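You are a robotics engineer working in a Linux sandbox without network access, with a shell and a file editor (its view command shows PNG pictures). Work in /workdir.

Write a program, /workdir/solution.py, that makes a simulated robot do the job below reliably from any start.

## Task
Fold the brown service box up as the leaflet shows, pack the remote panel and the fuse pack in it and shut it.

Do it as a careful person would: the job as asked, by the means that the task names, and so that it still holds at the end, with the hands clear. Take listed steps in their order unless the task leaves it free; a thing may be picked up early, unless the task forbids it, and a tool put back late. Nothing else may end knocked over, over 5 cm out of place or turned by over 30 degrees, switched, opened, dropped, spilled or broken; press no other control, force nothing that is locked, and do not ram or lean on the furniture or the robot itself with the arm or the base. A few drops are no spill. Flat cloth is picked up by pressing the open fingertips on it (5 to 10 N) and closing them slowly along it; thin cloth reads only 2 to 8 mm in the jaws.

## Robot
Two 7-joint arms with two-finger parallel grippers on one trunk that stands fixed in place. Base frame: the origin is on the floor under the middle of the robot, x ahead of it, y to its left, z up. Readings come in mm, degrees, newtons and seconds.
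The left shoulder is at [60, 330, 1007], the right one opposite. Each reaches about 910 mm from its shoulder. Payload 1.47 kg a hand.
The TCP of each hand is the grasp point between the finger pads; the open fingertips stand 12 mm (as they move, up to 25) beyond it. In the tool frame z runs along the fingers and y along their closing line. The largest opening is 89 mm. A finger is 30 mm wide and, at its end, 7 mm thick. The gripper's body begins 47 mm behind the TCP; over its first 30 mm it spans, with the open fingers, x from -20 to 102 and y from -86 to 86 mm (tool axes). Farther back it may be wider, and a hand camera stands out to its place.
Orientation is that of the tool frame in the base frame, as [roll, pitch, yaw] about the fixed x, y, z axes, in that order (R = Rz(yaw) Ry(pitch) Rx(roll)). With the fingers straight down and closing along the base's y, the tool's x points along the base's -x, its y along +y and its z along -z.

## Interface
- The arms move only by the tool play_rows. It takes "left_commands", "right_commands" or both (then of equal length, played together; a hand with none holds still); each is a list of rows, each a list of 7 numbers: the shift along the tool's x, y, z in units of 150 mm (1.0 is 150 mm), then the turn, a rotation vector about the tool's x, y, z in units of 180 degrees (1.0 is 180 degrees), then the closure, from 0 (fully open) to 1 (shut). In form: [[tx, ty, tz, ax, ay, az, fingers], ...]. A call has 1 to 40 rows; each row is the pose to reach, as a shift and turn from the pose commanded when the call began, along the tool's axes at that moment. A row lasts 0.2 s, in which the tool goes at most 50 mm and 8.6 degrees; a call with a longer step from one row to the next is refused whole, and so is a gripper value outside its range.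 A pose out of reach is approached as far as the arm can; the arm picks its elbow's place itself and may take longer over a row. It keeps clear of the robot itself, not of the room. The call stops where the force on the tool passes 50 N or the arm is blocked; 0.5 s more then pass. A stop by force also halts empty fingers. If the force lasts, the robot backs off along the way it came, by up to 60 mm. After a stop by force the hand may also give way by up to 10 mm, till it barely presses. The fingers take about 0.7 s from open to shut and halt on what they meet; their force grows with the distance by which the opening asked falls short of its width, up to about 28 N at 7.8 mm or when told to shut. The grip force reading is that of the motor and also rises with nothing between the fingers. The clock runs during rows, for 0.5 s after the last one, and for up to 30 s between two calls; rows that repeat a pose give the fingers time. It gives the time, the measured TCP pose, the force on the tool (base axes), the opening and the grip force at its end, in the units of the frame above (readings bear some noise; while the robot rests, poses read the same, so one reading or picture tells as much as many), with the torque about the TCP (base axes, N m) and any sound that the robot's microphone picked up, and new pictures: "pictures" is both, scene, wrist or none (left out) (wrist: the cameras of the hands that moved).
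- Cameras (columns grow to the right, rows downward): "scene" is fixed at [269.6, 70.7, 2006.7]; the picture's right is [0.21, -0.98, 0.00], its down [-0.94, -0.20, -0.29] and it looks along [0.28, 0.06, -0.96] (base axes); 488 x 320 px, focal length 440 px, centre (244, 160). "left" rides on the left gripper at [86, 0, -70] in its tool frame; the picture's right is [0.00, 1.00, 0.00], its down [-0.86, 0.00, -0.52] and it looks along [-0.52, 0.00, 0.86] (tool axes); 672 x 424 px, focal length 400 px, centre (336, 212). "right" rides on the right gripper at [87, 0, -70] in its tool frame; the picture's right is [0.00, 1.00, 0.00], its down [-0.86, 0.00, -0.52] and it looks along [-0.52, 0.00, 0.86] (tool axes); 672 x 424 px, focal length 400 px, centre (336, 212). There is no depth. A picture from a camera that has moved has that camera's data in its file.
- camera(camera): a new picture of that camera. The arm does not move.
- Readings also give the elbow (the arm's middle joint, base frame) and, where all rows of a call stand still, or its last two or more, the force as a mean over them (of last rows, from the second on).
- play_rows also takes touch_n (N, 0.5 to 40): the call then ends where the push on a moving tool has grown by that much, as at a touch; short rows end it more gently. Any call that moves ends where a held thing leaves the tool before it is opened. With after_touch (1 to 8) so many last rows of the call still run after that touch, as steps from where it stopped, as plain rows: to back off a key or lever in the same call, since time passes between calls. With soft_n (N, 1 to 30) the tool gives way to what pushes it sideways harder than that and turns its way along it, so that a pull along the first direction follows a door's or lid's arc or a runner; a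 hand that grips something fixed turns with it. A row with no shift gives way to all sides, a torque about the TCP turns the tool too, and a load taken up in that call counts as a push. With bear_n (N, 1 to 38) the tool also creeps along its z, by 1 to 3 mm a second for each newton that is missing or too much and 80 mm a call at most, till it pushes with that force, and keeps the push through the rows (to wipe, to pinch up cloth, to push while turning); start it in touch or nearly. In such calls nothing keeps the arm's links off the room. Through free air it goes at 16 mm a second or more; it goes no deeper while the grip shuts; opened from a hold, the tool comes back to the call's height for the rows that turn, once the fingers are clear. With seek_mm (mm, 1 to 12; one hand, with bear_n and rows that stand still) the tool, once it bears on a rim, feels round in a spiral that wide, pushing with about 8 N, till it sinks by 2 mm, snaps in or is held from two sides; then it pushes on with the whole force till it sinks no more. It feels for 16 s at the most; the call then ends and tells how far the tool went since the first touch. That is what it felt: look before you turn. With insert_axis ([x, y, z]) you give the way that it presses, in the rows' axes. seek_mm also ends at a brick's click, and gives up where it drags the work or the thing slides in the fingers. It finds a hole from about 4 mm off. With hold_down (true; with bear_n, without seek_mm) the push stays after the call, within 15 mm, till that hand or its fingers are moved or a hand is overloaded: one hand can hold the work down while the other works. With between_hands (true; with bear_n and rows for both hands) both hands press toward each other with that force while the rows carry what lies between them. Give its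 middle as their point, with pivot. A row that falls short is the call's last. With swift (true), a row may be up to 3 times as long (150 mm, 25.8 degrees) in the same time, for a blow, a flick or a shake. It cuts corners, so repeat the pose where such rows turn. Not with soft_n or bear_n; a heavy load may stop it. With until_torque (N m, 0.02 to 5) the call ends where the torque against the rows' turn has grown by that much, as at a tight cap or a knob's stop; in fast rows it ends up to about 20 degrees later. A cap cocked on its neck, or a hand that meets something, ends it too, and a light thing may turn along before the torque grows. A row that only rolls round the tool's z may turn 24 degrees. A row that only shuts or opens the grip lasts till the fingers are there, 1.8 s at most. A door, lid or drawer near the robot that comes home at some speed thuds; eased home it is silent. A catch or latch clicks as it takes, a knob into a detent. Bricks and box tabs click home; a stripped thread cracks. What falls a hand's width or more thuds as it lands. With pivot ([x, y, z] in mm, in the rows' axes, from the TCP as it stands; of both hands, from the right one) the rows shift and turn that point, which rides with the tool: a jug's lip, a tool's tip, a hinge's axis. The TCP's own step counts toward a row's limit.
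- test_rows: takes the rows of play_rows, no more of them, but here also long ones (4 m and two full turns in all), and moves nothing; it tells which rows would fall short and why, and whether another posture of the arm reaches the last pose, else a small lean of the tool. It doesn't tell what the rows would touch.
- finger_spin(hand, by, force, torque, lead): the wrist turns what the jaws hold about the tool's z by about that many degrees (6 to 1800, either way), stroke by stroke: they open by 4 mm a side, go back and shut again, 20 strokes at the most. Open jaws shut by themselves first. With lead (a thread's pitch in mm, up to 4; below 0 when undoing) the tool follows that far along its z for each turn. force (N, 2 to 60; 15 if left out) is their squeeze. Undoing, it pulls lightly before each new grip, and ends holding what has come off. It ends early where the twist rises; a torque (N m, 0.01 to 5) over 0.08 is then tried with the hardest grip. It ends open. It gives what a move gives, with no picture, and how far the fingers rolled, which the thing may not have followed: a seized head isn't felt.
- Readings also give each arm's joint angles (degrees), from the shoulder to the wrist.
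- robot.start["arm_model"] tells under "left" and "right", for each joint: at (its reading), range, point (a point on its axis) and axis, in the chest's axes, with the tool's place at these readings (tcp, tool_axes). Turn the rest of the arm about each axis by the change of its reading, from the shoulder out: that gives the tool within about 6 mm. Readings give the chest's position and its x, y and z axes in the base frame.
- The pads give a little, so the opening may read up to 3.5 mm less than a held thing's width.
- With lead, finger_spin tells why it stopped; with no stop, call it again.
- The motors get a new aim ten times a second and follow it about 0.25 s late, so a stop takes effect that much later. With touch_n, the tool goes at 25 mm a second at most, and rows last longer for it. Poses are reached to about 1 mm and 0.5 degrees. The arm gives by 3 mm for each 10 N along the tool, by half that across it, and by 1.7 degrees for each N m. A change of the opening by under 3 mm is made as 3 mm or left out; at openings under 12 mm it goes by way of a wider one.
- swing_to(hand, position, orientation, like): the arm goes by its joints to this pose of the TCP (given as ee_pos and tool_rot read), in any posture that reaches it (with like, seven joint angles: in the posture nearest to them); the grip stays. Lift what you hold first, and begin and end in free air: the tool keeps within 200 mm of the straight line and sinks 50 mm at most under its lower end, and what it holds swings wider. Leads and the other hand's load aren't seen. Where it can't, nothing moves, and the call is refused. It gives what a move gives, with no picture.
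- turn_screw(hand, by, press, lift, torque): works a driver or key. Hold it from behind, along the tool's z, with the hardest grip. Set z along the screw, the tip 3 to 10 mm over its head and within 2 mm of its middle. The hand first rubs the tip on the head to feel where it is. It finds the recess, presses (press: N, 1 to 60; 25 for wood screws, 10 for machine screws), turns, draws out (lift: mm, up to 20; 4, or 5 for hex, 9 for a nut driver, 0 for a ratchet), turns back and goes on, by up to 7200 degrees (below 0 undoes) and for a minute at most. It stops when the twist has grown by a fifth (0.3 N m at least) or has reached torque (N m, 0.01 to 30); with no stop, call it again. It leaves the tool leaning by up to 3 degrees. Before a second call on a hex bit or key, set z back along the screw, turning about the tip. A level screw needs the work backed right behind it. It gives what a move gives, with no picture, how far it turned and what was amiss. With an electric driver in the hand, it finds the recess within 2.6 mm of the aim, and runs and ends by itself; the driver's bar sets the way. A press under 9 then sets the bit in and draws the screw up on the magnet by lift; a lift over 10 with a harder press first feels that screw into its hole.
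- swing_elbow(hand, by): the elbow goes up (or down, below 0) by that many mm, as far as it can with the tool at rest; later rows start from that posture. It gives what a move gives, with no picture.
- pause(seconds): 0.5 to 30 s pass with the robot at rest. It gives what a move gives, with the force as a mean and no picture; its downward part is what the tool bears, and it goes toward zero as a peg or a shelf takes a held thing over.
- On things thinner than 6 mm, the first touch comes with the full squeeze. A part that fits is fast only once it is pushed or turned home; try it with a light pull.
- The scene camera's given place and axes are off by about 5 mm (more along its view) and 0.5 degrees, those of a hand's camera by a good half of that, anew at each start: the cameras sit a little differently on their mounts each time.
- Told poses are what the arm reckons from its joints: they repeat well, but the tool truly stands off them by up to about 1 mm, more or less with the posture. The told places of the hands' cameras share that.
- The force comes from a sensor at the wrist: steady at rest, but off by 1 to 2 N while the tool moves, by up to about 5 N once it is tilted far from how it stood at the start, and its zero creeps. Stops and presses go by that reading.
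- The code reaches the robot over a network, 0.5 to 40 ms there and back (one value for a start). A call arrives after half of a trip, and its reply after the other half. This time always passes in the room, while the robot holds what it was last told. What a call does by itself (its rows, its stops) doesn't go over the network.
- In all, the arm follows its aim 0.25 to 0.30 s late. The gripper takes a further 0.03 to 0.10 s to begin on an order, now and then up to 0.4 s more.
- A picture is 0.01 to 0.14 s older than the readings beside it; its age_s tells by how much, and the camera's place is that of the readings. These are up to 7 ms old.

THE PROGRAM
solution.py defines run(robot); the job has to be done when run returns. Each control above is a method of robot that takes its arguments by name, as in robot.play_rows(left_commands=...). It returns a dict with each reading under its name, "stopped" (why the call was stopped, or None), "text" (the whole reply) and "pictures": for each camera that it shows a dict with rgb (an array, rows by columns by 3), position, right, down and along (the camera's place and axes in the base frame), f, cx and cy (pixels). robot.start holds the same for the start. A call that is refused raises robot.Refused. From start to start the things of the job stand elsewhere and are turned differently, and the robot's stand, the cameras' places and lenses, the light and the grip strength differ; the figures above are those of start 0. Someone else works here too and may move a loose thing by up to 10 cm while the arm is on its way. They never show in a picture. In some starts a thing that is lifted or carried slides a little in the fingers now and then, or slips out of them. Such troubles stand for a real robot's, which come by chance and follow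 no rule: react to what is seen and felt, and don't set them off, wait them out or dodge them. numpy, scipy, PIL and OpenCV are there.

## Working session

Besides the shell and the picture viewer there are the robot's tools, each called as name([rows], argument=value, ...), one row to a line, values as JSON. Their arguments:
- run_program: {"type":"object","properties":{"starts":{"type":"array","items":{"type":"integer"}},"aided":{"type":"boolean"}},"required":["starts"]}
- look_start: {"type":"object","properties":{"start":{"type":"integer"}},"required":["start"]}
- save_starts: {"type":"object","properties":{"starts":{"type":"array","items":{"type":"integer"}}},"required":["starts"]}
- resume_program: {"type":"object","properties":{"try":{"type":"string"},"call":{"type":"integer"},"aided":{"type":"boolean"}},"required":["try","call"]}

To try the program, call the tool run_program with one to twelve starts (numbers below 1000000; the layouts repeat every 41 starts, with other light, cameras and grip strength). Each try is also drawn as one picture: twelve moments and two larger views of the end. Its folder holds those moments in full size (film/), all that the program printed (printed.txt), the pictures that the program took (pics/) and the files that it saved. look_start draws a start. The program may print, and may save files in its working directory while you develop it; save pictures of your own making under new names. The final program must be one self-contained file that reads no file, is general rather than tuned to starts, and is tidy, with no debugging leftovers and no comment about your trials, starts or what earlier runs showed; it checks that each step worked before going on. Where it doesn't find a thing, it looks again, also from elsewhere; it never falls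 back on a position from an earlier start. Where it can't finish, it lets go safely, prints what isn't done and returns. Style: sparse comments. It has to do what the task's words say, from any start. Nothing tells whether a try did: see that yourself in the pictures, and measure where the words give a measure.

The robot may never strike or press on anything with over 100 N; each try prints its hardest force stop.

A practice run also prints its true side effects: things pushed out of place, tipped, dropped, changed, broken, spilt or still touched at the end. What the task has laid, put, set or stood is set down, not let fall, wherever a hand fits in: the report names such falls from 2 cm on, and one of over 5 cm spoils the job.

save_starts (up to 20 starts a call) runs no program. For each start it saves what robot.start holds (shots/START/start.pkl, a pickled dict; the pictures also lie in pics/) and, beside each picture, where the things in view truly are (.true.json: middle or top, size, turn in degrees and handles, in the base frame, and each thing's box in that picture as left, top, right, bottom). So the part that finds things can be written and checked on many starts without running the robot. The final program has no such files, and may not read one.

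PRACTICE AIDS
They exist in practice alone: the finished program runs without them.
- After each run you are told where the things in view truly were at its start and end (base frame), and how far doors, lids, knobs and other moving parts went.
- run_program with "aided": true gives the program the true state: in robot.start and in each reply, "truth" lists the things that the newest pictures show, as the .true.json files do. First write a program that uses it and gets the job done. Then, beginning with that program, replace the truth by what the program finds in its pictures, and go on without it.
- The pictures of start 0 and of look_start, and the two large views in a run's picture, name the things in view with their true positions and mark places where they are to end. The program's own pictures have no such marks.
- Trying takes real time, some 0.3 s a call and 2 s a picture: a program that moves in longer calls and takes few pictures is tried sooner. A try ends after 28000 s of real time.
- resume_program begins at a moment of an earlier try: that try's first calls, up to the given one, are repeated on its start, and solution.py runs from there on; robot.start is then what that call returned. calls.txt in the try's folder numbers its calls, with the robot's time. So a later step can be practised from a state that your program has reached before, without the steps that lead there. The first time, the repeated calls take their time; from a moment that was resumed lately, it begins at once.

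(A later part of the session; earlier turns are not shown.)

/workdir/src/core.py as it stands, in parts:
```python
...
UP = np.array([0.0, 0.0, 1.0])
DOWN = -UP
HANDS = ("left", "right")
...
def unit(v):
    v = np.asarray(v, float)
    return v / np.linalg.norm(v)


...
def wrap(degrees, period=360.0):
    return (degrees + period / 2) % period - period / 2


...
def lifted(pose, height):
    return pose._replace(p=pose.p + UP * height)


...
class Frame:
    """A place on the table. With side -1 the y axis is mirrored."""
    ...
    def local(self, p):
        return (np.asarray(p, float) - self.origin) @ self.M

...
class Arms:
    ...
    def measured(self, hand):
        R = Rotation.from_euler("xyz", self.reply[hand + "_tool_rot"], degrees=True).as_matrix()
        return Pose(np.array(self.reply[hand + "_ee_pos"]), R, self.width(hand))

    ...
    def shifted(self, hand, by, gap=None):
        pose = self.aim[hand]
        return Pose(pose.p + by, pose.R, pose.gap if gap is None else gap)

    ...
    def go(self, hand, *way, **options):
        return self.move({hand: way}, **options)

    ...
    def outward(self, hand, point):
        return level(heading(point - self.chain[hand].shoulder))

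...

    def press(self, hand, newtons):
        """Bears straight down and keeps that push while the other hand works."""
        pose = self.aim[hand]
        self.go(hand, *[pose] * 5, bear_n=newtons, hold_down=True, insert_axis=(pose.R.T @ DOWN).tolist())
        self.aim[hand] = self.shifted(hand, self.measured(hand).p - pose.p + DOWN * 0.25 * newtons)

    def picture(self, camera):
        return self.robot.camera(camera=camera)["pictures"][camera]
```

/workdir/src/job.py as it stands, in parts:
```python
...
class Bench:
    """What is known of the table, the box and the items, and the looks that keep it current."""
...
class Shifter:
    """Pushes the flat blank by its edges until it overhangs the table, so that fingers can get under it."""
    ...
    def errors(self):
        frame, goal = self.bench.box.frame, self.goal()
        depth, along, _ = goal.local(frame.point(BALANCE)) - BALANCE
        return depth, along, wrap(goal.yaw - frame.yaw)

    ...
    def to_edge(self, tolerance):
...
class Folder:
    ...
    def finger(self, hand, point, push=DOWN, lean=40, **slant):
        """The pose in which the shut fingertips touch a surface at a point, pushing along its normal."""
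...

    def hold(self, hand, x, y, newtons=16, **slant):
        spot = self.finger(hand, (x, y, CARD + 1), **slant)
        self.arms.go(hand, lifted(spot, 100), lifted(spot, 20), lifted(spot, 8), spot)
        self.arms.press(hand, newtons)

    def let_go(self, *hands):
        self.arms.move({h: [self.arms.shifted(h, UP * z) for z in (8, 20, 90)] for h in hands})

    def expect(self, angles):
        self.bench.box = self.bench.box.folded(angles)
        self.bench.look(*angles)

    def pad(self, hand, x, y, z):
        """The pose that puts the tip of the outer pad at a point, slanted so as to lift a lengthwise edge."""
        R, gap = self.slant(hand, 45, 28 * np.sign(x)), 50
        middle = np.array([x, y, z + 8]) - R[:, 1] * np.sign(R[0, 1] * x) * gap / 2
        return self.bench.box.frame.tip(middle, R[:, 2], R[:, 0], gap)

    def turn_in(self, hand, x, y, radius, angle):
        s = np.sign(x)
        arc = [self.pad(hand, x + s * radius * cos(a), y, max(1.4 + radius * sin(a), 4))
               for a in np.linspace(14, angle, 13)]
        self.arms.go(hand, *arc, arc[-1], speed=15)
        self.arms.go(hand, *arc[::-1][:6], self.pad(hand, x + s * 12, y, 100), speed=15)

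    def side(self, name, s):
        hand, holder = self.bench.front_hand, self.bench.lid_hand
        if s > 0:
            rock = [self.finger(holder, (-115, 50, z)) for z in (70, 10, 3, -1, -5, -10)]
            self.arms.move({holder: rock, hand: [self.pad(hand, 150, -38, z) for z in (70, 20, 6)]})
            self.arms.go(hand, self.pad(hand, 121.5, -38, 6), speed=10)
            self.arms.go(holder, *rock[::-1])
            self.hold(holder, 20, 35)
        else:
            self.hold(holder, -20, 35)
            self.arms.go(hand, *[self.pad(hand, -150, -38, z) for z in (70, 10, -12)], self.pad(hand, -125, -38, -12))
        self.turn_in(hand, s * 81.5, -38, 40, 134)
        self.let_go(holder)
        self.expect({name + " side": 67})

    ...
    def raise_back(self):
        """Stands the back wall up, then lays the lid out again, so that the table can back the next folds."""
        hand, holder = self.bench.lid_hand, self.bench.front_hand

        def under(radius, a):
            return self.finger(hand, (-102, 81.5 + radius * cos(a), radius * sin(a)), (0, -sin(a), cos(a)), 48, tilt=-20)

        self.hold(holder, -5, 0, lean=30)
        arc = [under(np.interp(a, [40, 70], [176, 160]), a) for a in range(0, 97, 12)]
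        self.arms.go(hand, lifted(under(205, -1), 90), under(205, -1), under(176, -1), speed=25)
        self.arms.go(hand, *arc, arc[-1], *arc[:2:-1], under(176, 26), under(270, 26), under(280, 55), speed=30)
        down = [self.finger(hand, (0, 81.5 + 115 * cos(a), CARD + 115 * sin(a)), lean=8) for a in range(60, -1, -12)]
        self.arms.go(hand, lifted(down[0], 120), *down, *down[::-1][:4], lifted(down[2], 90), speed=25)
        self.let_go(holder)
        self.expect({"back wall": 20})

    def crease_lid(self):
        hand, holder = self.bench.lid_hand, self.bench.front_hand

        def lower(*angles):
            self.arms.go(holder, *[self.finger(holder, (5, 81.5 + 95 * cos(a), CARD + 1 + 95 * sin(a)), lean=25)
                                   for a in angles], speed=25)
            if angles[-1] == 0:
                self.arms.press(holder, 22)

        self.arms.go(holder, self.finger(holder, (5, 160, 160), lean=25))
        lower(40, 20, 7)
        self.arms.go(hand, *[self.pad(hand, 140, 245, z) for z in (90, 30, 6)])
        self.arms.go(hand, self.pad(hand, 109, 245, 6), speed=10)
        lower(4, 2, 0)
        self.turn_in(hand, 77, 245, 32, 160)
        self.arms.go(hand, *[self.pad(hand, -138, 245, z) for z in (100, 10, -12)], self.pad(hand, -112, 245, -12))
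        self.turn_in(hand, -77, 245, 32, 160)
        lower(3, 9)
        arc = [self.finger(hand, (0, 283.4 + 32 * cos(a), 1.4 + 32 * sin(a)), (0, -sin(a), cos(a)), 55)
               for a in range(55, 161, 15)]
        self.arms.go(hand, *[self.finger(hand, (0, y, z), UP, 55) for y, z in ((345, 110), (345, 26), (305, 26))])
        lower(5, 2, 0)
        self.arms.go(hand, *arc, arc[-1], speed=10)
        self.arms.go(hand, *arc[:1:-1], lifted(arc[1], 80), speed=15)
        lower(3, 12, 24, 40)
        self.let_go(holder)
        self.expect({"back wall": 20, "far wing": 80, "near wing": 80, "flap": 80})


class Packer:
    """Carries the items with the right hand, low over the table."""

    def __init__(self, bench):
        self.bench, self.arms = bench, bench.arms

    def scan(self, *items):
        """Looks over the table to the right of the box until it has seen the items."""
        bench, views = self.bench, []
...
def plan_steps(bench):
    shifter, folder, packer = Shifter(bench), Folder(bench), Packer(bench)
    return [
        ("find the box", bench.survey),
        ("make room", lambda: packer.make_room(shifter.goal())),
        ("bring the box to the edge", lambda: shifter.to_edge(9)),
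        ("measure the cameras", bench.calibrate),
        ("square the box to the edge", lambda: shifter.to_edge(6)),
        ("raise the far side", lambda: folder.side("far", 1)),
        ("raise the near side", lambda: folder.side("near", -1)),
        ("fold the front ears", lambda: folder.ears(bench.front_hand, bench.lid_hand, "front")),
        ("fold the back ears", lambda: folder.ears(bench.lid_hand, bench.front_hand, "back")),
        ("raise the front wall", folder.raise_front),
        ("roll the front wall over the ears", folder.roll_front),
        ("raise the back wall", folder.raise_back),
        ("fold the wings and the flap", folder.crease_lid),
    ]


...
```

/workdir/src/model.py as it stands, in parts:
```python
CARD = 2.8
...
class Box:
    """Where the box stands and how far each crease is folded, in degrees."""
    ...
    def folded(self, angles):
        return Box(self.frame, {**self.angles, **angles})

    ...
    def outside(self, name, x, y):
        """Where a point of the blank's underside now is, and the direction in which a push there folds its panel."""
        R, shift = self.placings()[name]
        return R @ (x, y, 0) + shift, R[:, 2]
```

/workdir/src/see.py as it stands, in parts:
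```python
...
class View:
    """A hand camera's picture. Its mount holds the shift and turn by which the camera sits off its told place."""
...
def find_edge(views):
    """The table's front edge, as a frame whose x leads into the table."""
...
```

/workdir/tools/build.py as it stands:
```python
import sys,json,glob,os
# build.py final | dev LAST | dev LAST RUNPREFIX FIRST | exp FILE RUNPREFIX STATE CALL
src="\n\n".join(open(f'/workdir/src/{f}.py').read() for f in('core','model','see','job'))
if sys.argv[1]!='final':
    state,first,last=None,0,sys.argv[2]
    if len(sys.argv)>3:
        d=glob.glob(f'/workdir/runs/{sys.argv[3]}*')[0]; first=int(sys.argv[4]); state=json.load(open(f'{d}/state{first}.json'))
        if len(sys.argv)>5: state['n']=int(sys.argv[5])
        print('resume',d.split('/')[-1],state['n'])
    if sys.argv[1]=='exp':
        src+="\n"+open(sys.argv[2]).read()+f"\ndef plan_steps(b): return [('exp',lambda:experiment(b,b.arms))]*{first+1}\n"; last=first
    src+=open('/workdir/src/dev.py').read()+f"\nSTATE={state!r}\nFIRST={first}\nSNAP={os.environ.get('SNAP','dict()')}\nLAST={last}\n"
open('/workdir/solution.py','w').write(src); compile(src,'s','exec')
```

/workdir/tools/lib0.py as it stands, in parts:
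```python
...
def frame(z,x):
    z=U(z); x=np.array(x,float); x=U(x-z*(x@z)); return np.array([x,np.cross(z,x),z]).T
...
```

```bash
cd /workdir && python3 - <<'E'
s=open('/workdir/src/job.py').read()
s=s.replace("self.pad(hand, x + s * 12, y, 100), speed=15)","self.pad(hand, x + s * 12, y + 60 * np.sign(y), 100), speed=15)")
s=s.replace("""        self.arms.go(hand, *[self.pad(hand, -138, 245, z) for z in (100, 10, -12)], self.pad(hand, -112, 245, -12))
""","""        self.arms.go(hand, *[self.pad(hand, *place) for place in (
            (-138, 305, 100), (-138, 245, 10), (-138, 245, -12), (-112, 245, -12))])
""")
open('/workdir/src/job.py','w').write(s)
E
python3 tools/dry.py; cp runs/028_start22/state12.json runs/028_start22/state11.json; SNAP='dict(turn_in=(3,""),crease_lid=(2,""),raise_back=(5,""))' python3 tools/build.py dev 12 028 11
```

```text
490 134 calls 266 s  step:reach/hands/table 0:553/375/412 1:651/341/-6 2:728/417/-2 3:648/259/269 4:542/417/352 5:713/47/3 6:529/47/4 7:667/54/4 8:657/54/4 9:529/110/4 10:569/25/8 11:545/27/3 12:700/16/3
325 134 calls 263 s  step:reach/hands/table 0:553/375/359 1:501/318/-6 2:584/417/-2 3:596/277/268 4:498/419/339 5:537/47/3 6:401/47/4 7:479/54/4 8:568/54/4 9:477/110/4 10:512/25/8 11:489/27/3 12:528/16/3
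resume 028_start22 214
```

resume_program(try="028_start22", call=214, aided=true)

```text
start 22: the program ran to its end; ended at 499 s after 59 calls; force stops 0; side effects: none; picture: runs/029_start22/film.png
truly, at the start (base frame, mm): brown service box middle [565.0, 222.0, 741.0], turned 12.0 degrees; remote panel middle [534.0, -176.0, 751.0], turned -175.0 degrees; brown service box inside top [565.0, 223.0, 743.0], turned 12.0 degrees; fuse pack middle [735.0, -196.0, 752.0], turned 164.0 degrees; brown service box left side middle [461.0, 199.0, 741.0], turned to -0.0 degrees (shut 90.0, open 0.0); brown service box left back ear middle [439.0, 302.0, 741.0], turned to 0.0 degrees (shut 90.0, open 0.0); brown service box left front ear middle [485.0, 94.0, 741.0], turned to -0.0 degrees (shut 90.0, open 0.0); brown service box back wall middle [542.0, 325.0, 741.0], turned to -0.0 degrees (shut 90.0, open 0.0); brown service box front wall middle [588.0, 118.0, 741.0], turned to -0.0 degrees (shut 90.0, open 0.0); brown service box left lid wing middle [426.0, 406.0, 741.0], turned to 0.0 degrees (shut 90.0, open 0.0); brown service box wall top middle [594.0, 91.0, 741.0], turned to -0.0 degrees (shut 90.0, open 0.0); brown service box inner wall middle [600.0, 64.0, 741.0], turned to 0.0 degrees (shut 90.0, open 0.0); brown service box lid middle [520.0, 424.0, 741.0], turned to 0.0 degrees (shut 90.0, open 0.0); brown service box right side middle [669.0, 245.0, 741.0], turned to -0.0 degrees (shut 90.0, open 0.0); brown service box right back ear middle [646.0, 348.0, 741.0], turned to 0.0 degrees (shut 90.0, open 0.0); brown service box right front ear middle [692.0, 140.0, 741.0], turned to -0.0 degrees (shut 90.0, open 0.0)
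truly, at the end (base frame, mm): brown service box middle [479.0, 3.0, 741.0], turned 6.0 degrees; remote panel middle [559.0, -388.0, 751.0], turned 83.0 degrees; brown service box inside top [479.0, 5.0, 743.0], turned 6.0 degrees; fuse pack middle [716.0, -370.0, 752.0], turned 86.0 degrees; brown service box wall top middle [487.0, -75.0, 791.0], turned to 83.9 degrees (shut 90.0, open 0.0); brown service box lid flap middle [448.0, 303.0, 775.0], turned to 0.6 degrees (shut 90.0, open 0.0); brown service box front wall middle [487.0, -78.0, 766.0], turned to 89.4 degrees (shut 90.0, open 0.0); brown service box inner wall middle [486.0, -71.0, 767.0], turned to 95.2 degrees (shut 90.0, open 0.0); brown service box left front ear middle [434.0, -80.0, 767.0], turned to 89.6 degrees (shut 90.0, open 0.0); brown service box right front ear middle [539.0, -70.0, 767.0], turned to 89.6 degrees (shut 90.0, open 0.0); brown service box right lid wing middle [539.0, 217.0, 779.0], turned to 76.4 degrees (shut 90.0, open 0.0); brown service box left lid wing middle [380.0, 200.0, 779.0], turned to 86.4 degrees (shut 90.0, open 0.0); brown service box lid middle [458.0, 208.0, 760.0], turned to -0.5 degrees (shut 90.0, open 0.0); brown service box left side middle [397.0, -5.0, 766.0], turned to 88.9 degrees (shut 90.0, open 0.0); brown service box right side middle [560.0, 11.0, 766.0], turned to 88.9 degrees (shut 90.0, open 0.0); brown service box back wall middle [468.0, 108.0, 745.0], turned to 9.0 degrees (shut 90.0, open 0.0)
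truly, parts that move: brown service box left side turns from 90 (shut) to 0 (open) degrees: -0 at the start, -0 to 89 on the way, 88.9 at the end; brown service box left back ear turns from 90 (shut) to 0 (open) degrees: 0 at the start, 0 to 89.6 on the way, 86.5 at the end; brown service box left front ear turns from 90 (shut) to 0 (open) degrees: -0 at the start, -0 to 90.2 on the way, 89.6 at the end; brown service box back wall turns from 90 (shut) to 0 (open) degrees: -0 at the start, -0 to 89.9 on the way, 9 at the end; brown service box front wall turns from 90 (shut) to 0 (open) degrees: -0 at the start, -0 to 90.5 on the way, 89.4 at the end; brown service box left lid wing turns from 90 (shut) to 0 (open) degrees: 0 at the start, 0 to 166.3 on the way, 86.4 at the end; brown service box wall top turns from 90 (shut) to 0 (open) degrees: -0 at the start, -0 to 83.9 on the way, 83.9 at the end; brown service box inner wall turns from 90 (shut) to 0 (open) degrees: 0 at the start, 0 to 109.4 on the way, 95.2 at the end
```

```bash
cd /workdir && tools/lg
```

```text
== 11 raise the back wall (call 214)
215 hold r(-6 12 10) g0 Fbe=85 wt=84 Nbe=85 fw=89 iw=95 Ffe=90 Nfe=90 Fs=89 Ns=89 
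217 raise_back l(-110 257 -19) g0 bw=2 
218 raise_back l(-103 206 115) g0 bw=40 
219 raise_back l(-97 74 150) g0 Fbe=90 Nbe=90 lid=10 bw=90 
220 raise_back l(-103 206 116) g0 Nbe=87 bw=47 
221 raise_back l(-102 252 217) g0 bw=33 
222 raise_back l(1 177 50) g0 lid=-1 bw=24 
223 raise_back l(0 177 50) g0 bw=6 
224 raise_back l(0 164 161) g0 
  LOOK 227 True q=0.97 at 475.9 18.9 4.6 err -0.1 -1.1 0.6 fw=87/89 wt=102/84 iw=86/95 bw=6/6 Fs=88/89 Ffe=84/90 Fbe=88/88 Ns=85/89 Nfe=82/90 Nbe=79/87
== 12 fold the wings and the flap (call 228)
229 crease_lid r(6 172 165) g0 
230 lower r(5 189 22) g0 
231 crease_lid l(118 245 50) g50 
232 crease_lid l(117 246 27) g50 
233 crease_lid l(86 245 27) g50 Fbe=88 
234 lower r(5 190 13) g0 F(-1 -2 4) Fw=5 tilt=9 
235 lower r(5 191 8) g0 F(-9 -9 23) Fw=15 tilt=7 
236 turn_in l(79 245 42) g51 F(3 1 -4) Fw=39 
237 turn_in l(64 244 54) g51 F(4 1 -1) Fw=67 
238 turn_in l(44 244 55) g50 F(4 0 3) Fw=99 
239 turn_in l(28 244 43) g50 F(2 -0 4) Fw=136 
240 turn_in l(25 243 37) g50 F(1 -2 4) Fw=148 
241 turn_in l(31 244 46) g50 Fw=127 
242 turn_in l(50 246 50) g50 Fw=90 
243 turn_in l(66 305 120) g50 Fw=76 
244 crease_lid l(-117 245 30) g50 
245 crease_lid l(-95 245 6) g52 F(-11 4 -1) G6 
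246 turn_in l(-81 245 40) g51 F(-3 -0 -4) Nw=52 
247 turn_in l(-65 245 51) g51 F(-5 1 -3) Nw=83 
248 turn_in l(-45 244 51) g51 F(-5 0 -1) Nw=119 
249 turn_in l(-29 245 39) g51 F(-4 0 3) Nw=155 
250 turn_in l(-25 245 34) g50 F(-3 -1 3) Nw=166 
251 turn_in l(-31 245 44) g50 Nw=145 
252 turn_in l(-50 245 53) g50 Nw=111 
253 turn_in l(-68 306 119) g50 Nw=86 
254 lower r(5 186 13) g0 tilt=4 
255 crease_lid l(-0 348 14) g0 F(-1 -0 3) 
256 crease_lid l(0 308 14) g0 F(-1 2 2) 
257 lower r(5 190 10) g0 tilt=6 
258 lower r(6 191 8) g0 F(-9 -10 24) tilt=8 
259 crease_lid l(-0 302 19) g0 
260 crease_lid l(-1 286 21) g0 
261 crease_lid l(-0 259 32) g0 
262 crease_lid l(-0 245 23) g0 
263 crease_lid l(-1 245 24) g0 
264 crease_lid l(-1 248 31) g0 
265 crease_lid l(-0 277 20) g0 
266 crease_lid l(-1 294 21) g0 
267 crease_lid l(0 302 99) g0 
268 lower r(4 166 60) g0 bw=9 tilt=0 
  LOOK 272 True q=0.97 at 478.8 2.5 5.8 err -0.2 -0.5 -0.2 fw=85/89 wt=105/84 iw=83/95 bw=8/9 flap=5/1 Fs=87/89 Ffe=84/90 Fbe=89/88 Fw=72/76 Ns=86/89 Nfe=84/90 Nbe=77/86 Nw=81/86
== 13 END (call 273)
```

```bash
cd /workdir
python3 - <<'E'
s=open('/workdir/src/core.py').read()
a=s.index("    def press(self"); b=s.index("    def picture(")
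s=s[:a]+'''    def press(self, hand, newtons):
        """Bears down and keeps that push. The arm yields outwards under load, so it is aimed a little inwards."""
        pose = self.aim[hand]
        way = unit(DOWN - 0.25 * self.outward(hand, pose.p))
        self.go(hand, *[pose] * 5, bear_n=newtons, hold_down=True, insert_axis=(pose.R.T @ way).tolist())
        self.aim[hand] = self.shifted(hand, self.measured(hand).p - pose.p + way * 0.5 * newtons)

'''+s[b:]
open('/workdir/src/core.py','w').write(s)
s=open('/workdir/src/job.py').read()
s=s.replace("for a in range(60, -1, -12)]","for a in range(64, 0, -12)]")
s=s.replace("        lower(3, 9)\n","        lower(3, 12)\n        lower(10)\n")
s=s.replace("(-138, 245, -12), (-112, 245, -12))","(-138, 245, -17), (-114, 245, -17))")
s=s.replace("for z in (70, 10, -12)], self.pad(hand, -125, -38, -12))","for z in (70, 10, -17)], self.pad(hand, -127, -38, -17))")
s=s.replace("77, 245, 32, 160)","77, 245, 32, 166)")
a=s.index("class Packer:")
s=s[:a].rstrip()+'''

    def shut(self):
        hand, helper, box = self.bench.lid_hand, self.bench.front_hand, self.bench.box

        def behind(wall, lid, x, y):
            return self.finger(hand, *box.folded({"back wall": wall, "lid": lid}).outside("lid", x, y), 48)

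        self.hold(helper, 25, -78, 10, 52)
        start = behind(0, 0, -66, 310)
        self.arms.go(hand, lifted(start, 120), start, behind(0, 0, -66, 274), speed=25)
        self.arms.go(hand, *[behind(*stage) for stage in (
            (15, 0, -66, 274), (30, 0, -66, 274), (45, 2, -56, 272), (60, 4, -40, 264), (75, 6, -25, 250),
            (90, 10, -25, 235), (90, 25, -25, 230), (90, 40, -25, 230), (90, 55, -25, 230))], speed=15)
        self.arms.go(helper, self.arms.shifted(helper, UP * 12), self.finger(helper, (25, -100, 78), (0, 1, 0), 55))
        self.arms.go(hand, behind(90, 62, -25, 230), behind(90, 71, -25, 230), speed=8)
        self.arms.go(helper, self.finger(helper, (25, -62, 78), (0, 1, 0), 55), speed=8)
        self.arms.go(hand, behind(90, 75, -25, 230), behind(90, 78, -25, 230), speed=5)
        self.arms.go(helper, self.finger(helper, (25, -100, 78), (0, 1, 0), 55), speed=8)
        self.arms.go(hand, *[behind(90, a, -25, 230) for a in (81, 84, 87, 90, 92, 94)], speed=5)
        self.let_go(hand, helper)
        self.bench.box = box.folded({"back wall": 90, "far wing": 90, "near wing": 90, "flap": 90})
        self.expect({"lid": 90})


'''+s[a:]
s=s.replace('''    def hold(self, hand, x, y, newtons=16, **slant):
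        spot = self.finger(hand, (x, y, CARD + 1), **slant)''','''    def hold(self, hand, x, y, newtons=16, height=CARD, **slant):
        spot = self.finger(hand, (x, y, height + 1), **slant)''')
s=s.replace('''folder.crease_lid),
''','''folder.crease_lid),
        ("shut the lid", folder.shut),
''')
open('/workdir/src/job.py','w').write(s)
E
python3 tools/dry.py; SNAP='dict(turn_in=(7,""),crease_lid=(3,""),shut=(1,"right"))' python3 tools/build.py dev 13 028 11
```

```text
490 147 calls 287 s  step:reach/hands/table 0:553/375/412 1:651/341/-6 2:728/417/-2 3:648/259/269 4:542/417/352 5:713/47/3 6:529/47/4 7:667/54/4 8:657/54/4 9:529/110/4 10:569/25/8 11:549/27/4 12:700/16/3 13:529/49/15
325 147 calls 284 s  step:reach/hands/table 0:553/375/359 1:501/318/-6 2:584/417/-2 3:596/277/268 4:498/419/339 5:537/47/3 6:401/47/4 7:479/54/4 8:568/54/4 9:477/110/4 10:512/25/8 11:495/27/4 12:528/16/3 13:415/49/15
resume 028_start22 214
```

resume_program(try="028_start22", call=214, aided=true)

```text
start 22: the program ran to its end; ended at 532 s after 98 calls; force stops 0; side effects: none; picture: runs/030_start22/film.png
truly, at the start (base frame, mm): brown service box middle [565.0, 222.0, 741.0], turned 12.0 degrees; remote panel middle [534.0, -176.0, 751.0], turned -175.0 degrees; brown service box inside top [565.0, 223.0, 743.0], turned 12.0 degrees; fuse pack middle [735.0, -196.0, 752.0], turned 164.0 degrees; brown service box left side middle [461.0, 199.0, 741.0], turned to -0.0 degrees (shut 90.0, open 0.0); brown service box left back ear middle [439.0, 302.0, 741.0], turned to 0.0 degrees (shut 90.0, open 0.0); brown service box left front ear middle [485.0, 94.0, 741.0], turned to -0.0 degrees (shut 90.0, open 0.0); brown service box back wall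 middle [542.0, 325.0, 741.0], turned to -0.0 degrees (shut 90.0, open 0.0); brown service box front wall middle [588.0, 118.0, 741.0], turned to -0.0 degrees (shut 90.0, open 0.0); brown service box left lid wing middle [426.0, 406.0, 741.0], turned to 0.0 degrees (shut 90.0, open 0.0); brown service box wall top middle [594.0, 91.0, 741.0], turned to -0.0 degrees (shut 90.0, open 0.0); brown service box inner wall middle [600.0, 64.0, 741.0], turned to 0.0 degrees (shut 90.0, open 0.0); brown service box lid middle [520.0, 424.0, 741.0], turned to 0.0 degrees (shut 90.0, open 0.0); brown service box right side middle [669.0, 245.0, 741.0], turned to -0.0 degrees (shut 90.0, open 0.0); brown service box right back ear middle [646.0, 348.0, 741.0], turned to 0.0 degrees (shut 90.0, open 0.0); brown service box right front ear middle [692.0, 140.0, 741.0], turned to -0.0 degrees (shut 90.0, open 0.0)
truly, at the end (base frame, mm): remote panel middle [559.0, -388.0, 751.0], turned 83.0 degrees; brown service box inside top [479.0, 21.0, 743.0], turned 10.0 degrees; fuse pack middle [716.0, -370.0, 752.0], turned 86.0 degrees; brown service box wall top middle [492.0, -58.0, 791.0], turned to 84.0 degrees (shut 90.0, open 0.0); brown service box front wall middle [493.0, -62.0, 766.0], turned to 89.4 degrees (shut 90.0, open 0.0); brown service box inner wall middle [492.0, -55.0, 767.0], turned to 95.2 degrees (shut 90.0, open 0.0); brown service box lid flap middle [491.0, -51.0, 764.0], turned to 88.2 degrees (shut 90.0, open 0.0); brown service box lid middle [478.0, 24.0, 787.0], turned to 92.1 degrees (shut 90.0, open 0.0); brown service box left lid wing middle [403.0, 8.0, 768.0], turned to 90.2 degrees (shut 90.0, open 0.0); brown service box left side middle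 [399.0, 5.0, 766.0], turned to 89.4 degrees (shut 90.0, open 0.0); brown service box right lid wing middle [555.0, 35.0, 768.0], turned to 87.9 degrees (shut 90.0, open 0.0); brown service box right side middle [560.0, 33.0, 766.0], turned to 89.4 degrees (shut 90.0, open 0.0); brown service box back wall middle [465.0, 99.0, 766.0], turned to 90.3 degrees (shut 90.0, open 0.0)
truly, parts that move: brown service box left side turns from 90 (shut) to 0 (open) degrees: -0 at the start, -0 to 89.4 on the way, 89.4 at the end; brown service box left back ear turns from 90 (shut) to 0 (open) degrees: 0 at the start, 0 to 90.1 on the way, 89.8 at the end; brown service box left front ear turns from 90 (shut) to 0 (open) degrees: -0 at the start, -0 to 90.4 on the way, 89.6 at the end; brown service box back wall turns from 90 (shut) to 0 (open) degrees: -0 at the start, -0 to 90.5 on the way, 90.3 at the end; brown service box front wall turns from 90 (shut) to 0 (open) degrees: -0 at the start, -0 to 90.3 on the way, 89.4 at the end; brown service box left lid wing turns from 90 (shut) to 0 (open) degrees: 0 at the start, 0 to 172 on the way, 90.2 at the end; brown service box wall top turns from 90 (shut) to 0 (open) degrees: -0 at the start, -0 to 84 on the way, 84 at the end; brown service box inner wall turns from 90 (shut) to 0 (open) degrees: 0 at the start, 0 to 95.2 on the way, 95.2 at the end
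```

```bash
cd /workdir && tools/lg
```

```text
== 11 raise the back wall (call 214)
215 hold r(-6 12 10) g0 wt=84 fw=89 iw=95 Ffe=90 Nfe=90 Fs=89 Ns=89 
217 raise_back l(-110 257 -20) g0 
218 raise_back l(-101 251 217) g0 
219 raise_back l(1 160 167) g0 lid=-3 
  LOOK 222 True q=0.98 at 475.6 19.2 4.6 err 0.6 0.2 -0.4 fw=86/89 wt=101/84 iw=88/95 bw=10/11 Fs=88/89 Ffe=84/90 Fbe=91/-99 Ns=85/89 Nfe=81/90 Nbe=80/-99
== 12 fold the wings and the flap (call 223)
224 crease_lid r(4 172 166) g0 bw=11 Fbe=88 Nbe=87 
225 lower r(4 187 21) g0 
226 crease_lid l(119 244 26) g50 tilt=2 
227 crease_lid l(88 244 26) g50 
228 lower r(4 188 12) g0 F(-2 -2 6) lid=0 Fw=7 tilt=12 
229 lower r(4 189 9) g0 F(-5 -5 23) Fw=18 
230 turn_in l(58 244 55) g51 F(5 0 -0) Fw=82 
231 turn_in l(26 243 33) g50 F(2 0 4) Fw=159 
232 turn_in l(68 305 120) g50 Fw=82 
233 crease_lid l(-116 245 3) g50 
234 crease_lid l(-94 244 2) g52 F(-7 2 -1) G3 
235 turn_in l(-56 244 53) g51 F(-5 -0 -1) Nw=104 
236 turn_in l(-24 245 30) g50 F(-4 -0 5) Nw=172 
237 turn_in l(-66 304 119) g50 Nw=90 
238 lower r(4 186 20) g0 tilt=3 
239 lower r(5 187 26) g0 tilt=0 
240 crease_lid l(0 307 14) g0 
241 lower r(5 189 16) g0 F(-4 -4 10) lid=10 flap=13 tilt=11 
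242 lower r(5 190 13) g0 F(-6 -4 23) lid=6 flap=29 
243 crease_lid l(1 296 20) g0 F(0 4 -2) lid=0 flap=90 
244 crease_lid l(-0 258 33) g0 F(0 3 1) flap=138 
245 crease_lid l(-0 243 25) g0 flap=165 
246 crease_lid l(-0 259 32) g0 flap=140 
247 crease_lid l(-0 294 21) g0 flap=94 
248 crease_lid l(-0 302 99) g0 flap=86 
249 lower r(3 165 58) g0 bw=14 tilt=0 
  LOOK 253 True q=0.98 at 475.0 17.6 5.7 err 0.0 -0.4 -0.3 fw=86/89 wt=103/84 iw=85/95 bw=14/14 flap=82/86 Fs=87/89 Ffe=84/90 Fbe=88/88 Fw=79/82 Ns=86/89 Nfe=84/90 Nbe=77/87 Nw=87/90
== 13 shut the lid (call 254)
257 shut l(-65 312 109) g0 
259 shut l(-66 312 -12) g0 
261 shut l(-66 277 -11) g0 
263 shut l(-67 273 39) g0 
265 shut l(-66 257 86) g0 
267 shut l(-56 223 127) g0 lid=2 
269 shut l(-40 175 152) g0 lid=4 
271 shut l(-25 124 155) g0 lid=6 bw=75 
273 shut l(-25 75 142) g0 lid=9 bw=90 Nbe=90 
275 shut l(-24 50 131) g0 lid=24 
277 shut l(-25 21 124) g0 lid=39 tilt=2 
279 shut l(-25 -7 117) g0 lid=54 Fw=87 tilt=0 
281 shut r(22 -67 66) g0 
283 shut r(25 -108 67) g0 
285 shut l(-24 -14 108) g0 lid=61 
287 shut l(-24 -21 93) g0 lid=70 
289 shut r(25 -70 67) g0 flap=116 
291 shut l(-24 -23 88) g0 F(-1 2 4) lid=74 flap=124 
293 shut l(-24 -23 85) g0 F(-2 4 6) lid=76 tilt=3 
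295 shut r(25 -108 67) g0 flap=97 tilt=0 
297 shut l(-25 -25 76) g0 lid=81 
299 shut l(-25 -26 71) g0 lid=84 flap=95 
301 shut l(-24 -27 66) g0 lid=87 flap=93 
303 shut l(-24 -27 62) g0 lid=90 flap=90 
305 shut l(-24 -27 58) g0 F(-1 0 3) lid=92 flap=88 
307 shut l(-24 -27 58) g0 F(-3 2 9) 
  LOOK 311 True q=0.97 at 480.3 17.7 9.8 err 1.3 -1.3 -0.2 fw=87/89 wt=107/84 iw=80/95 bw=88/90 lid=104/92 flap=90/88 Fs=90/89 Ffe=86/90 Fbe=89/88 Fw=90/88 Ns=85/89 Nfe=85/90 Nbe=80/90 Nw=90
== 14 END (call 312)
```

```bash
cd /workdir && python3 -c "
import cv2; im=cv2.imread('runs/030_start22/film.png'); cv2.imwrite('/tmp/m.png',im[400:])"
```

```text
(no output)
```

View /tmp/m.png

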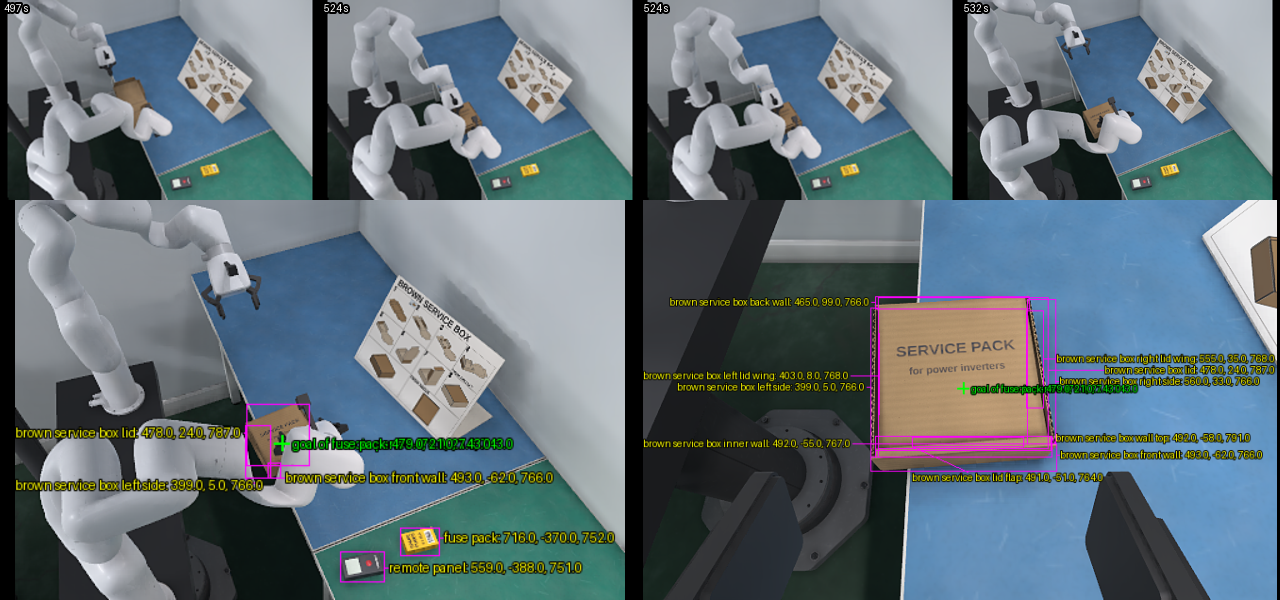

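```bash
cd /workdir
cat > tools/plan.py <<'E'
# offline test of the push planner on the saved starts (ideal pushes, scene picture for clearance)
import sys,pickle,json,glob
for _f in ('core','model','see','job'): exec(compile(open(f'/workdir/src/{_f}.py').read(),f'/workdir/src/{_f}.py','exec'))
class R: pass
C0=clearance
for n in map(int,sys.argv[1:] or range(41)):
    r=R(); r.start=pickle.load(open(f'/workdir/shots/{n}/start.pkl','rb')); b=Bench(r)
    T={t['name']:t for f in glob.glob(f'/workdir/shots/{n}/pics/*scene.true.json') for t in (lambda j:j if isinstance(j,list) else j['things'])(json.load(open(f)))}
    v=View('scene',r.start['pictures']['scene'],{h:b.arms.measured(h) for h in HANDS},np.zeros(6)); b.edge=find_edge([v]); t=T['brown service box']
    if not b.edge: print(n,'no edge'); continue
    fl=abs(wrap(t['yaw']-b.edge.yaw))>90; b.box=Box(Frame(t['centre'],wrap(t['yaw']+180*fl),-1 if fl else 1))
    lf=[x for k,x in T.items() if 'leaflet' in k][0]; LF=Frame(lf['centre'],lf['yaw'])
    clearance=lambda *a,**k:(lambda p:np.linalg.norm(np.maximum(np.abs(LF.local(np.reshape(p,(-1,3)))[:,:2])-np.array(lf['size'][:2])/2,0),axis=1))
    s=Shifter(b); b.look_down=lambda:[]; b.rest=lambda *a:None; seq=[]; e0=s.errors()
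    def sh(x): seq.append(f"{x.fingers}({x.spot[0]:.0f},{x.spot[1]:.0f})"); b.box=Box(x.frames[-1])
    s.shove=sh
    try: s.to_edge(9); ok='ok'
    except Failed: ok='FAIL'
    print(n,ok,f"edge {b.edge.origin[0]:.0f}/{b.edge.yaw:.0f} s{b.box.frame.side} err",*np.round(e0).astype(int),len(seq),*(seq[:7] if ok!='ok' or len(seq)>6 else []))
E
python3 tools/plan.py
```

```text
Traceback (most recent call last):
  File "/workdir/tools/plan.py", line 12, in <module>
    lf=[x for k,x in T.items() if 'leaflet' in k][0]; LF=Frame(lf['centre'],lf['yaw'])
       ~~~~~~~~~~~~~~~~~~~~~~~~~~~~~~~~~~~~~~~~~~^^^
IndexError: list index out of range
```

```bash
cd /workdir && python3 - <<'E'
import json,glob
for f in glob.glob('shots/0/pics/*scene.true.json'):
    j=json.load(open(f)); j=j if isinstance(j,list) else j['things']
    print([ (t['name']) if 'service box' in t['name'] else t for t in j if 'service box ' not in t['name']])
E
```

```text
['brown service box', {'name': 'remote panel', 'centre': [628.0, -204.0, 751.0], 'size': [50.0, 96.0, 22.0], 'yaw': -92.0, 'tilt': 0, 'foot_top_z': [740.0, 762.0], 'box': [352, 170, 375, 206]}, {'name': 'fuse pack', 'centre': [709.0, -59.0, 752.0], 'size': [46.0, 80.0, 24.0], 'yaw': 168.0, 'tilt': 0, 'foot_top_z': [740.0, 764.0], 'box': [303, 140, 335, 165]}]
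```

```bash
cd /workdir && python3 - <<'E'
s=open('tools/plan.py').read()
a=s.index("    lf=[x"); b=s.index("    s=Shifter(b)")
s=s[:a]+'''    for k in('remote panel','fuse pack'):
        if k in T: l,u,r_,d=T[k]['box']; v.table[max(u-6,0):d+6,l-6:r_+6]=True
    room=C0([v],b.edge,b.box,ignore=24,assume_unseen=True); clearance=lambda *a,**k:room
'''+s[b:]
open('tools/plan.py','w').write(s)
E
python3 tools/plan.py
```

```text
0 FAIL edge 468/-2 s1 err 152 277 1 9 2(0,324) 2(0,324) 2(0,324) 2(0,324) 2(0,324) 2(0,324) 2(0,324)
1 ok edge 371/4 s-1 err 163 -92 17 5
2 FAIL edge 357/-6 s-1 err 106 -48 50 5 1(-118,235) 1(-118,235) 2(0,-186) 2(0,-186) 2(0,-186)
3 FAIL edge 373/-0 s-1 err 174 -107 20 1 1(-118,235)
4 FAIL edge 451/-1 s1 err 100 228 -7 2 1(-118,235) 2(0,324)
5 FAIL edge 348/-0 s1 err 159 184 22 3 2(0,324) 2(0,324) 1(-129,-98)
6 FAIL edge 502/3 s-1 err 103 -15 -23 5 1(-129,-98) 2(0,-186) 2(0,-186) 2(0,-186) 2(0,-186)
7 ok edge 325/-1 s1 err 129 135 21 4
8 ok edge 372/-14 s-1 err 18 -53 29 3
9 FAIL edge 420/5 s-1 err 201 -161 -2 7 2(0,-186) 2(0,-186) 2(0,-186) 2(0,-186) 2(0,-186) 2(0,-186) 2(0,-186)
10 ok edge 341/2 s1 err 107 180 -12 4
11 FAIL edge 328/-4 s1 err 235 154 -1 0
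12 ok edge 391/-6 s-1 err 91 -128 8 4
13 ok edge 440/5 s-1 err 83 -72 28 3
14 ok edge 444/6 s1 err 100 379 -9 4
15 ok edge 326/-2 s1 err 129 193 -13 7 1(-118,235) 2(0,324) 2(0,324) 2(0,324) 1(130,57) 2(130,57) 2(130,57)
16 ok edge 357/2 s-1 err 86 -167 17 3
17 ok edge 326/5 s1 err 120 303 22 9 1(-129,-98) 2(0,324) 2(0,324) 1(-129,-98) 2(0,324) 2(0,324) 1(130,57)
18 FAIL edge 363/-2 s-1 err 189 -38 12 7 1(-118,235) 2(0,-186) 2(0,-186) 2(0,-186) 2(0,-186) 2(0,-186) 2(0,-186)
19 ok edge 477/4 s1 err 101 56 -2 3
20 FAIL edge 393/-0 s1 err 167 199 26 4 1(-129,-98) 2(0,324) 2(0,324) 1(-129,-98)
21 ok edge 323/-5 s-1 err 111 -142 -14 4
22 ok edge 437/5 s1 err 97 189 -7 3
23 FAIL edge 332/1 s-1 err 176 -63 -19 8 1(-129,-98) 2(0,-186) 2(0,-186) 2(0,-186) 2(0,-186) 2(0,-186) 2(0,-186)
24 FAIL edge 321/5 s1 err 87 217 -26 16 1(130,57) 1(129,-98) 1(-118,235) 1(130,57) 1(-130,57) 1(130,57) 1(-130,57)Traceback (most recent call last):
  File "/workdir/tools/plan.py", line 13, in <module>
    if k in T: l,u,r_,d=T[k]['box']; v.table[max(u-6,0):d+6,l-6:r_+6]=True
                        ~~~~^^^^^^^
KeyError: 'box'
```

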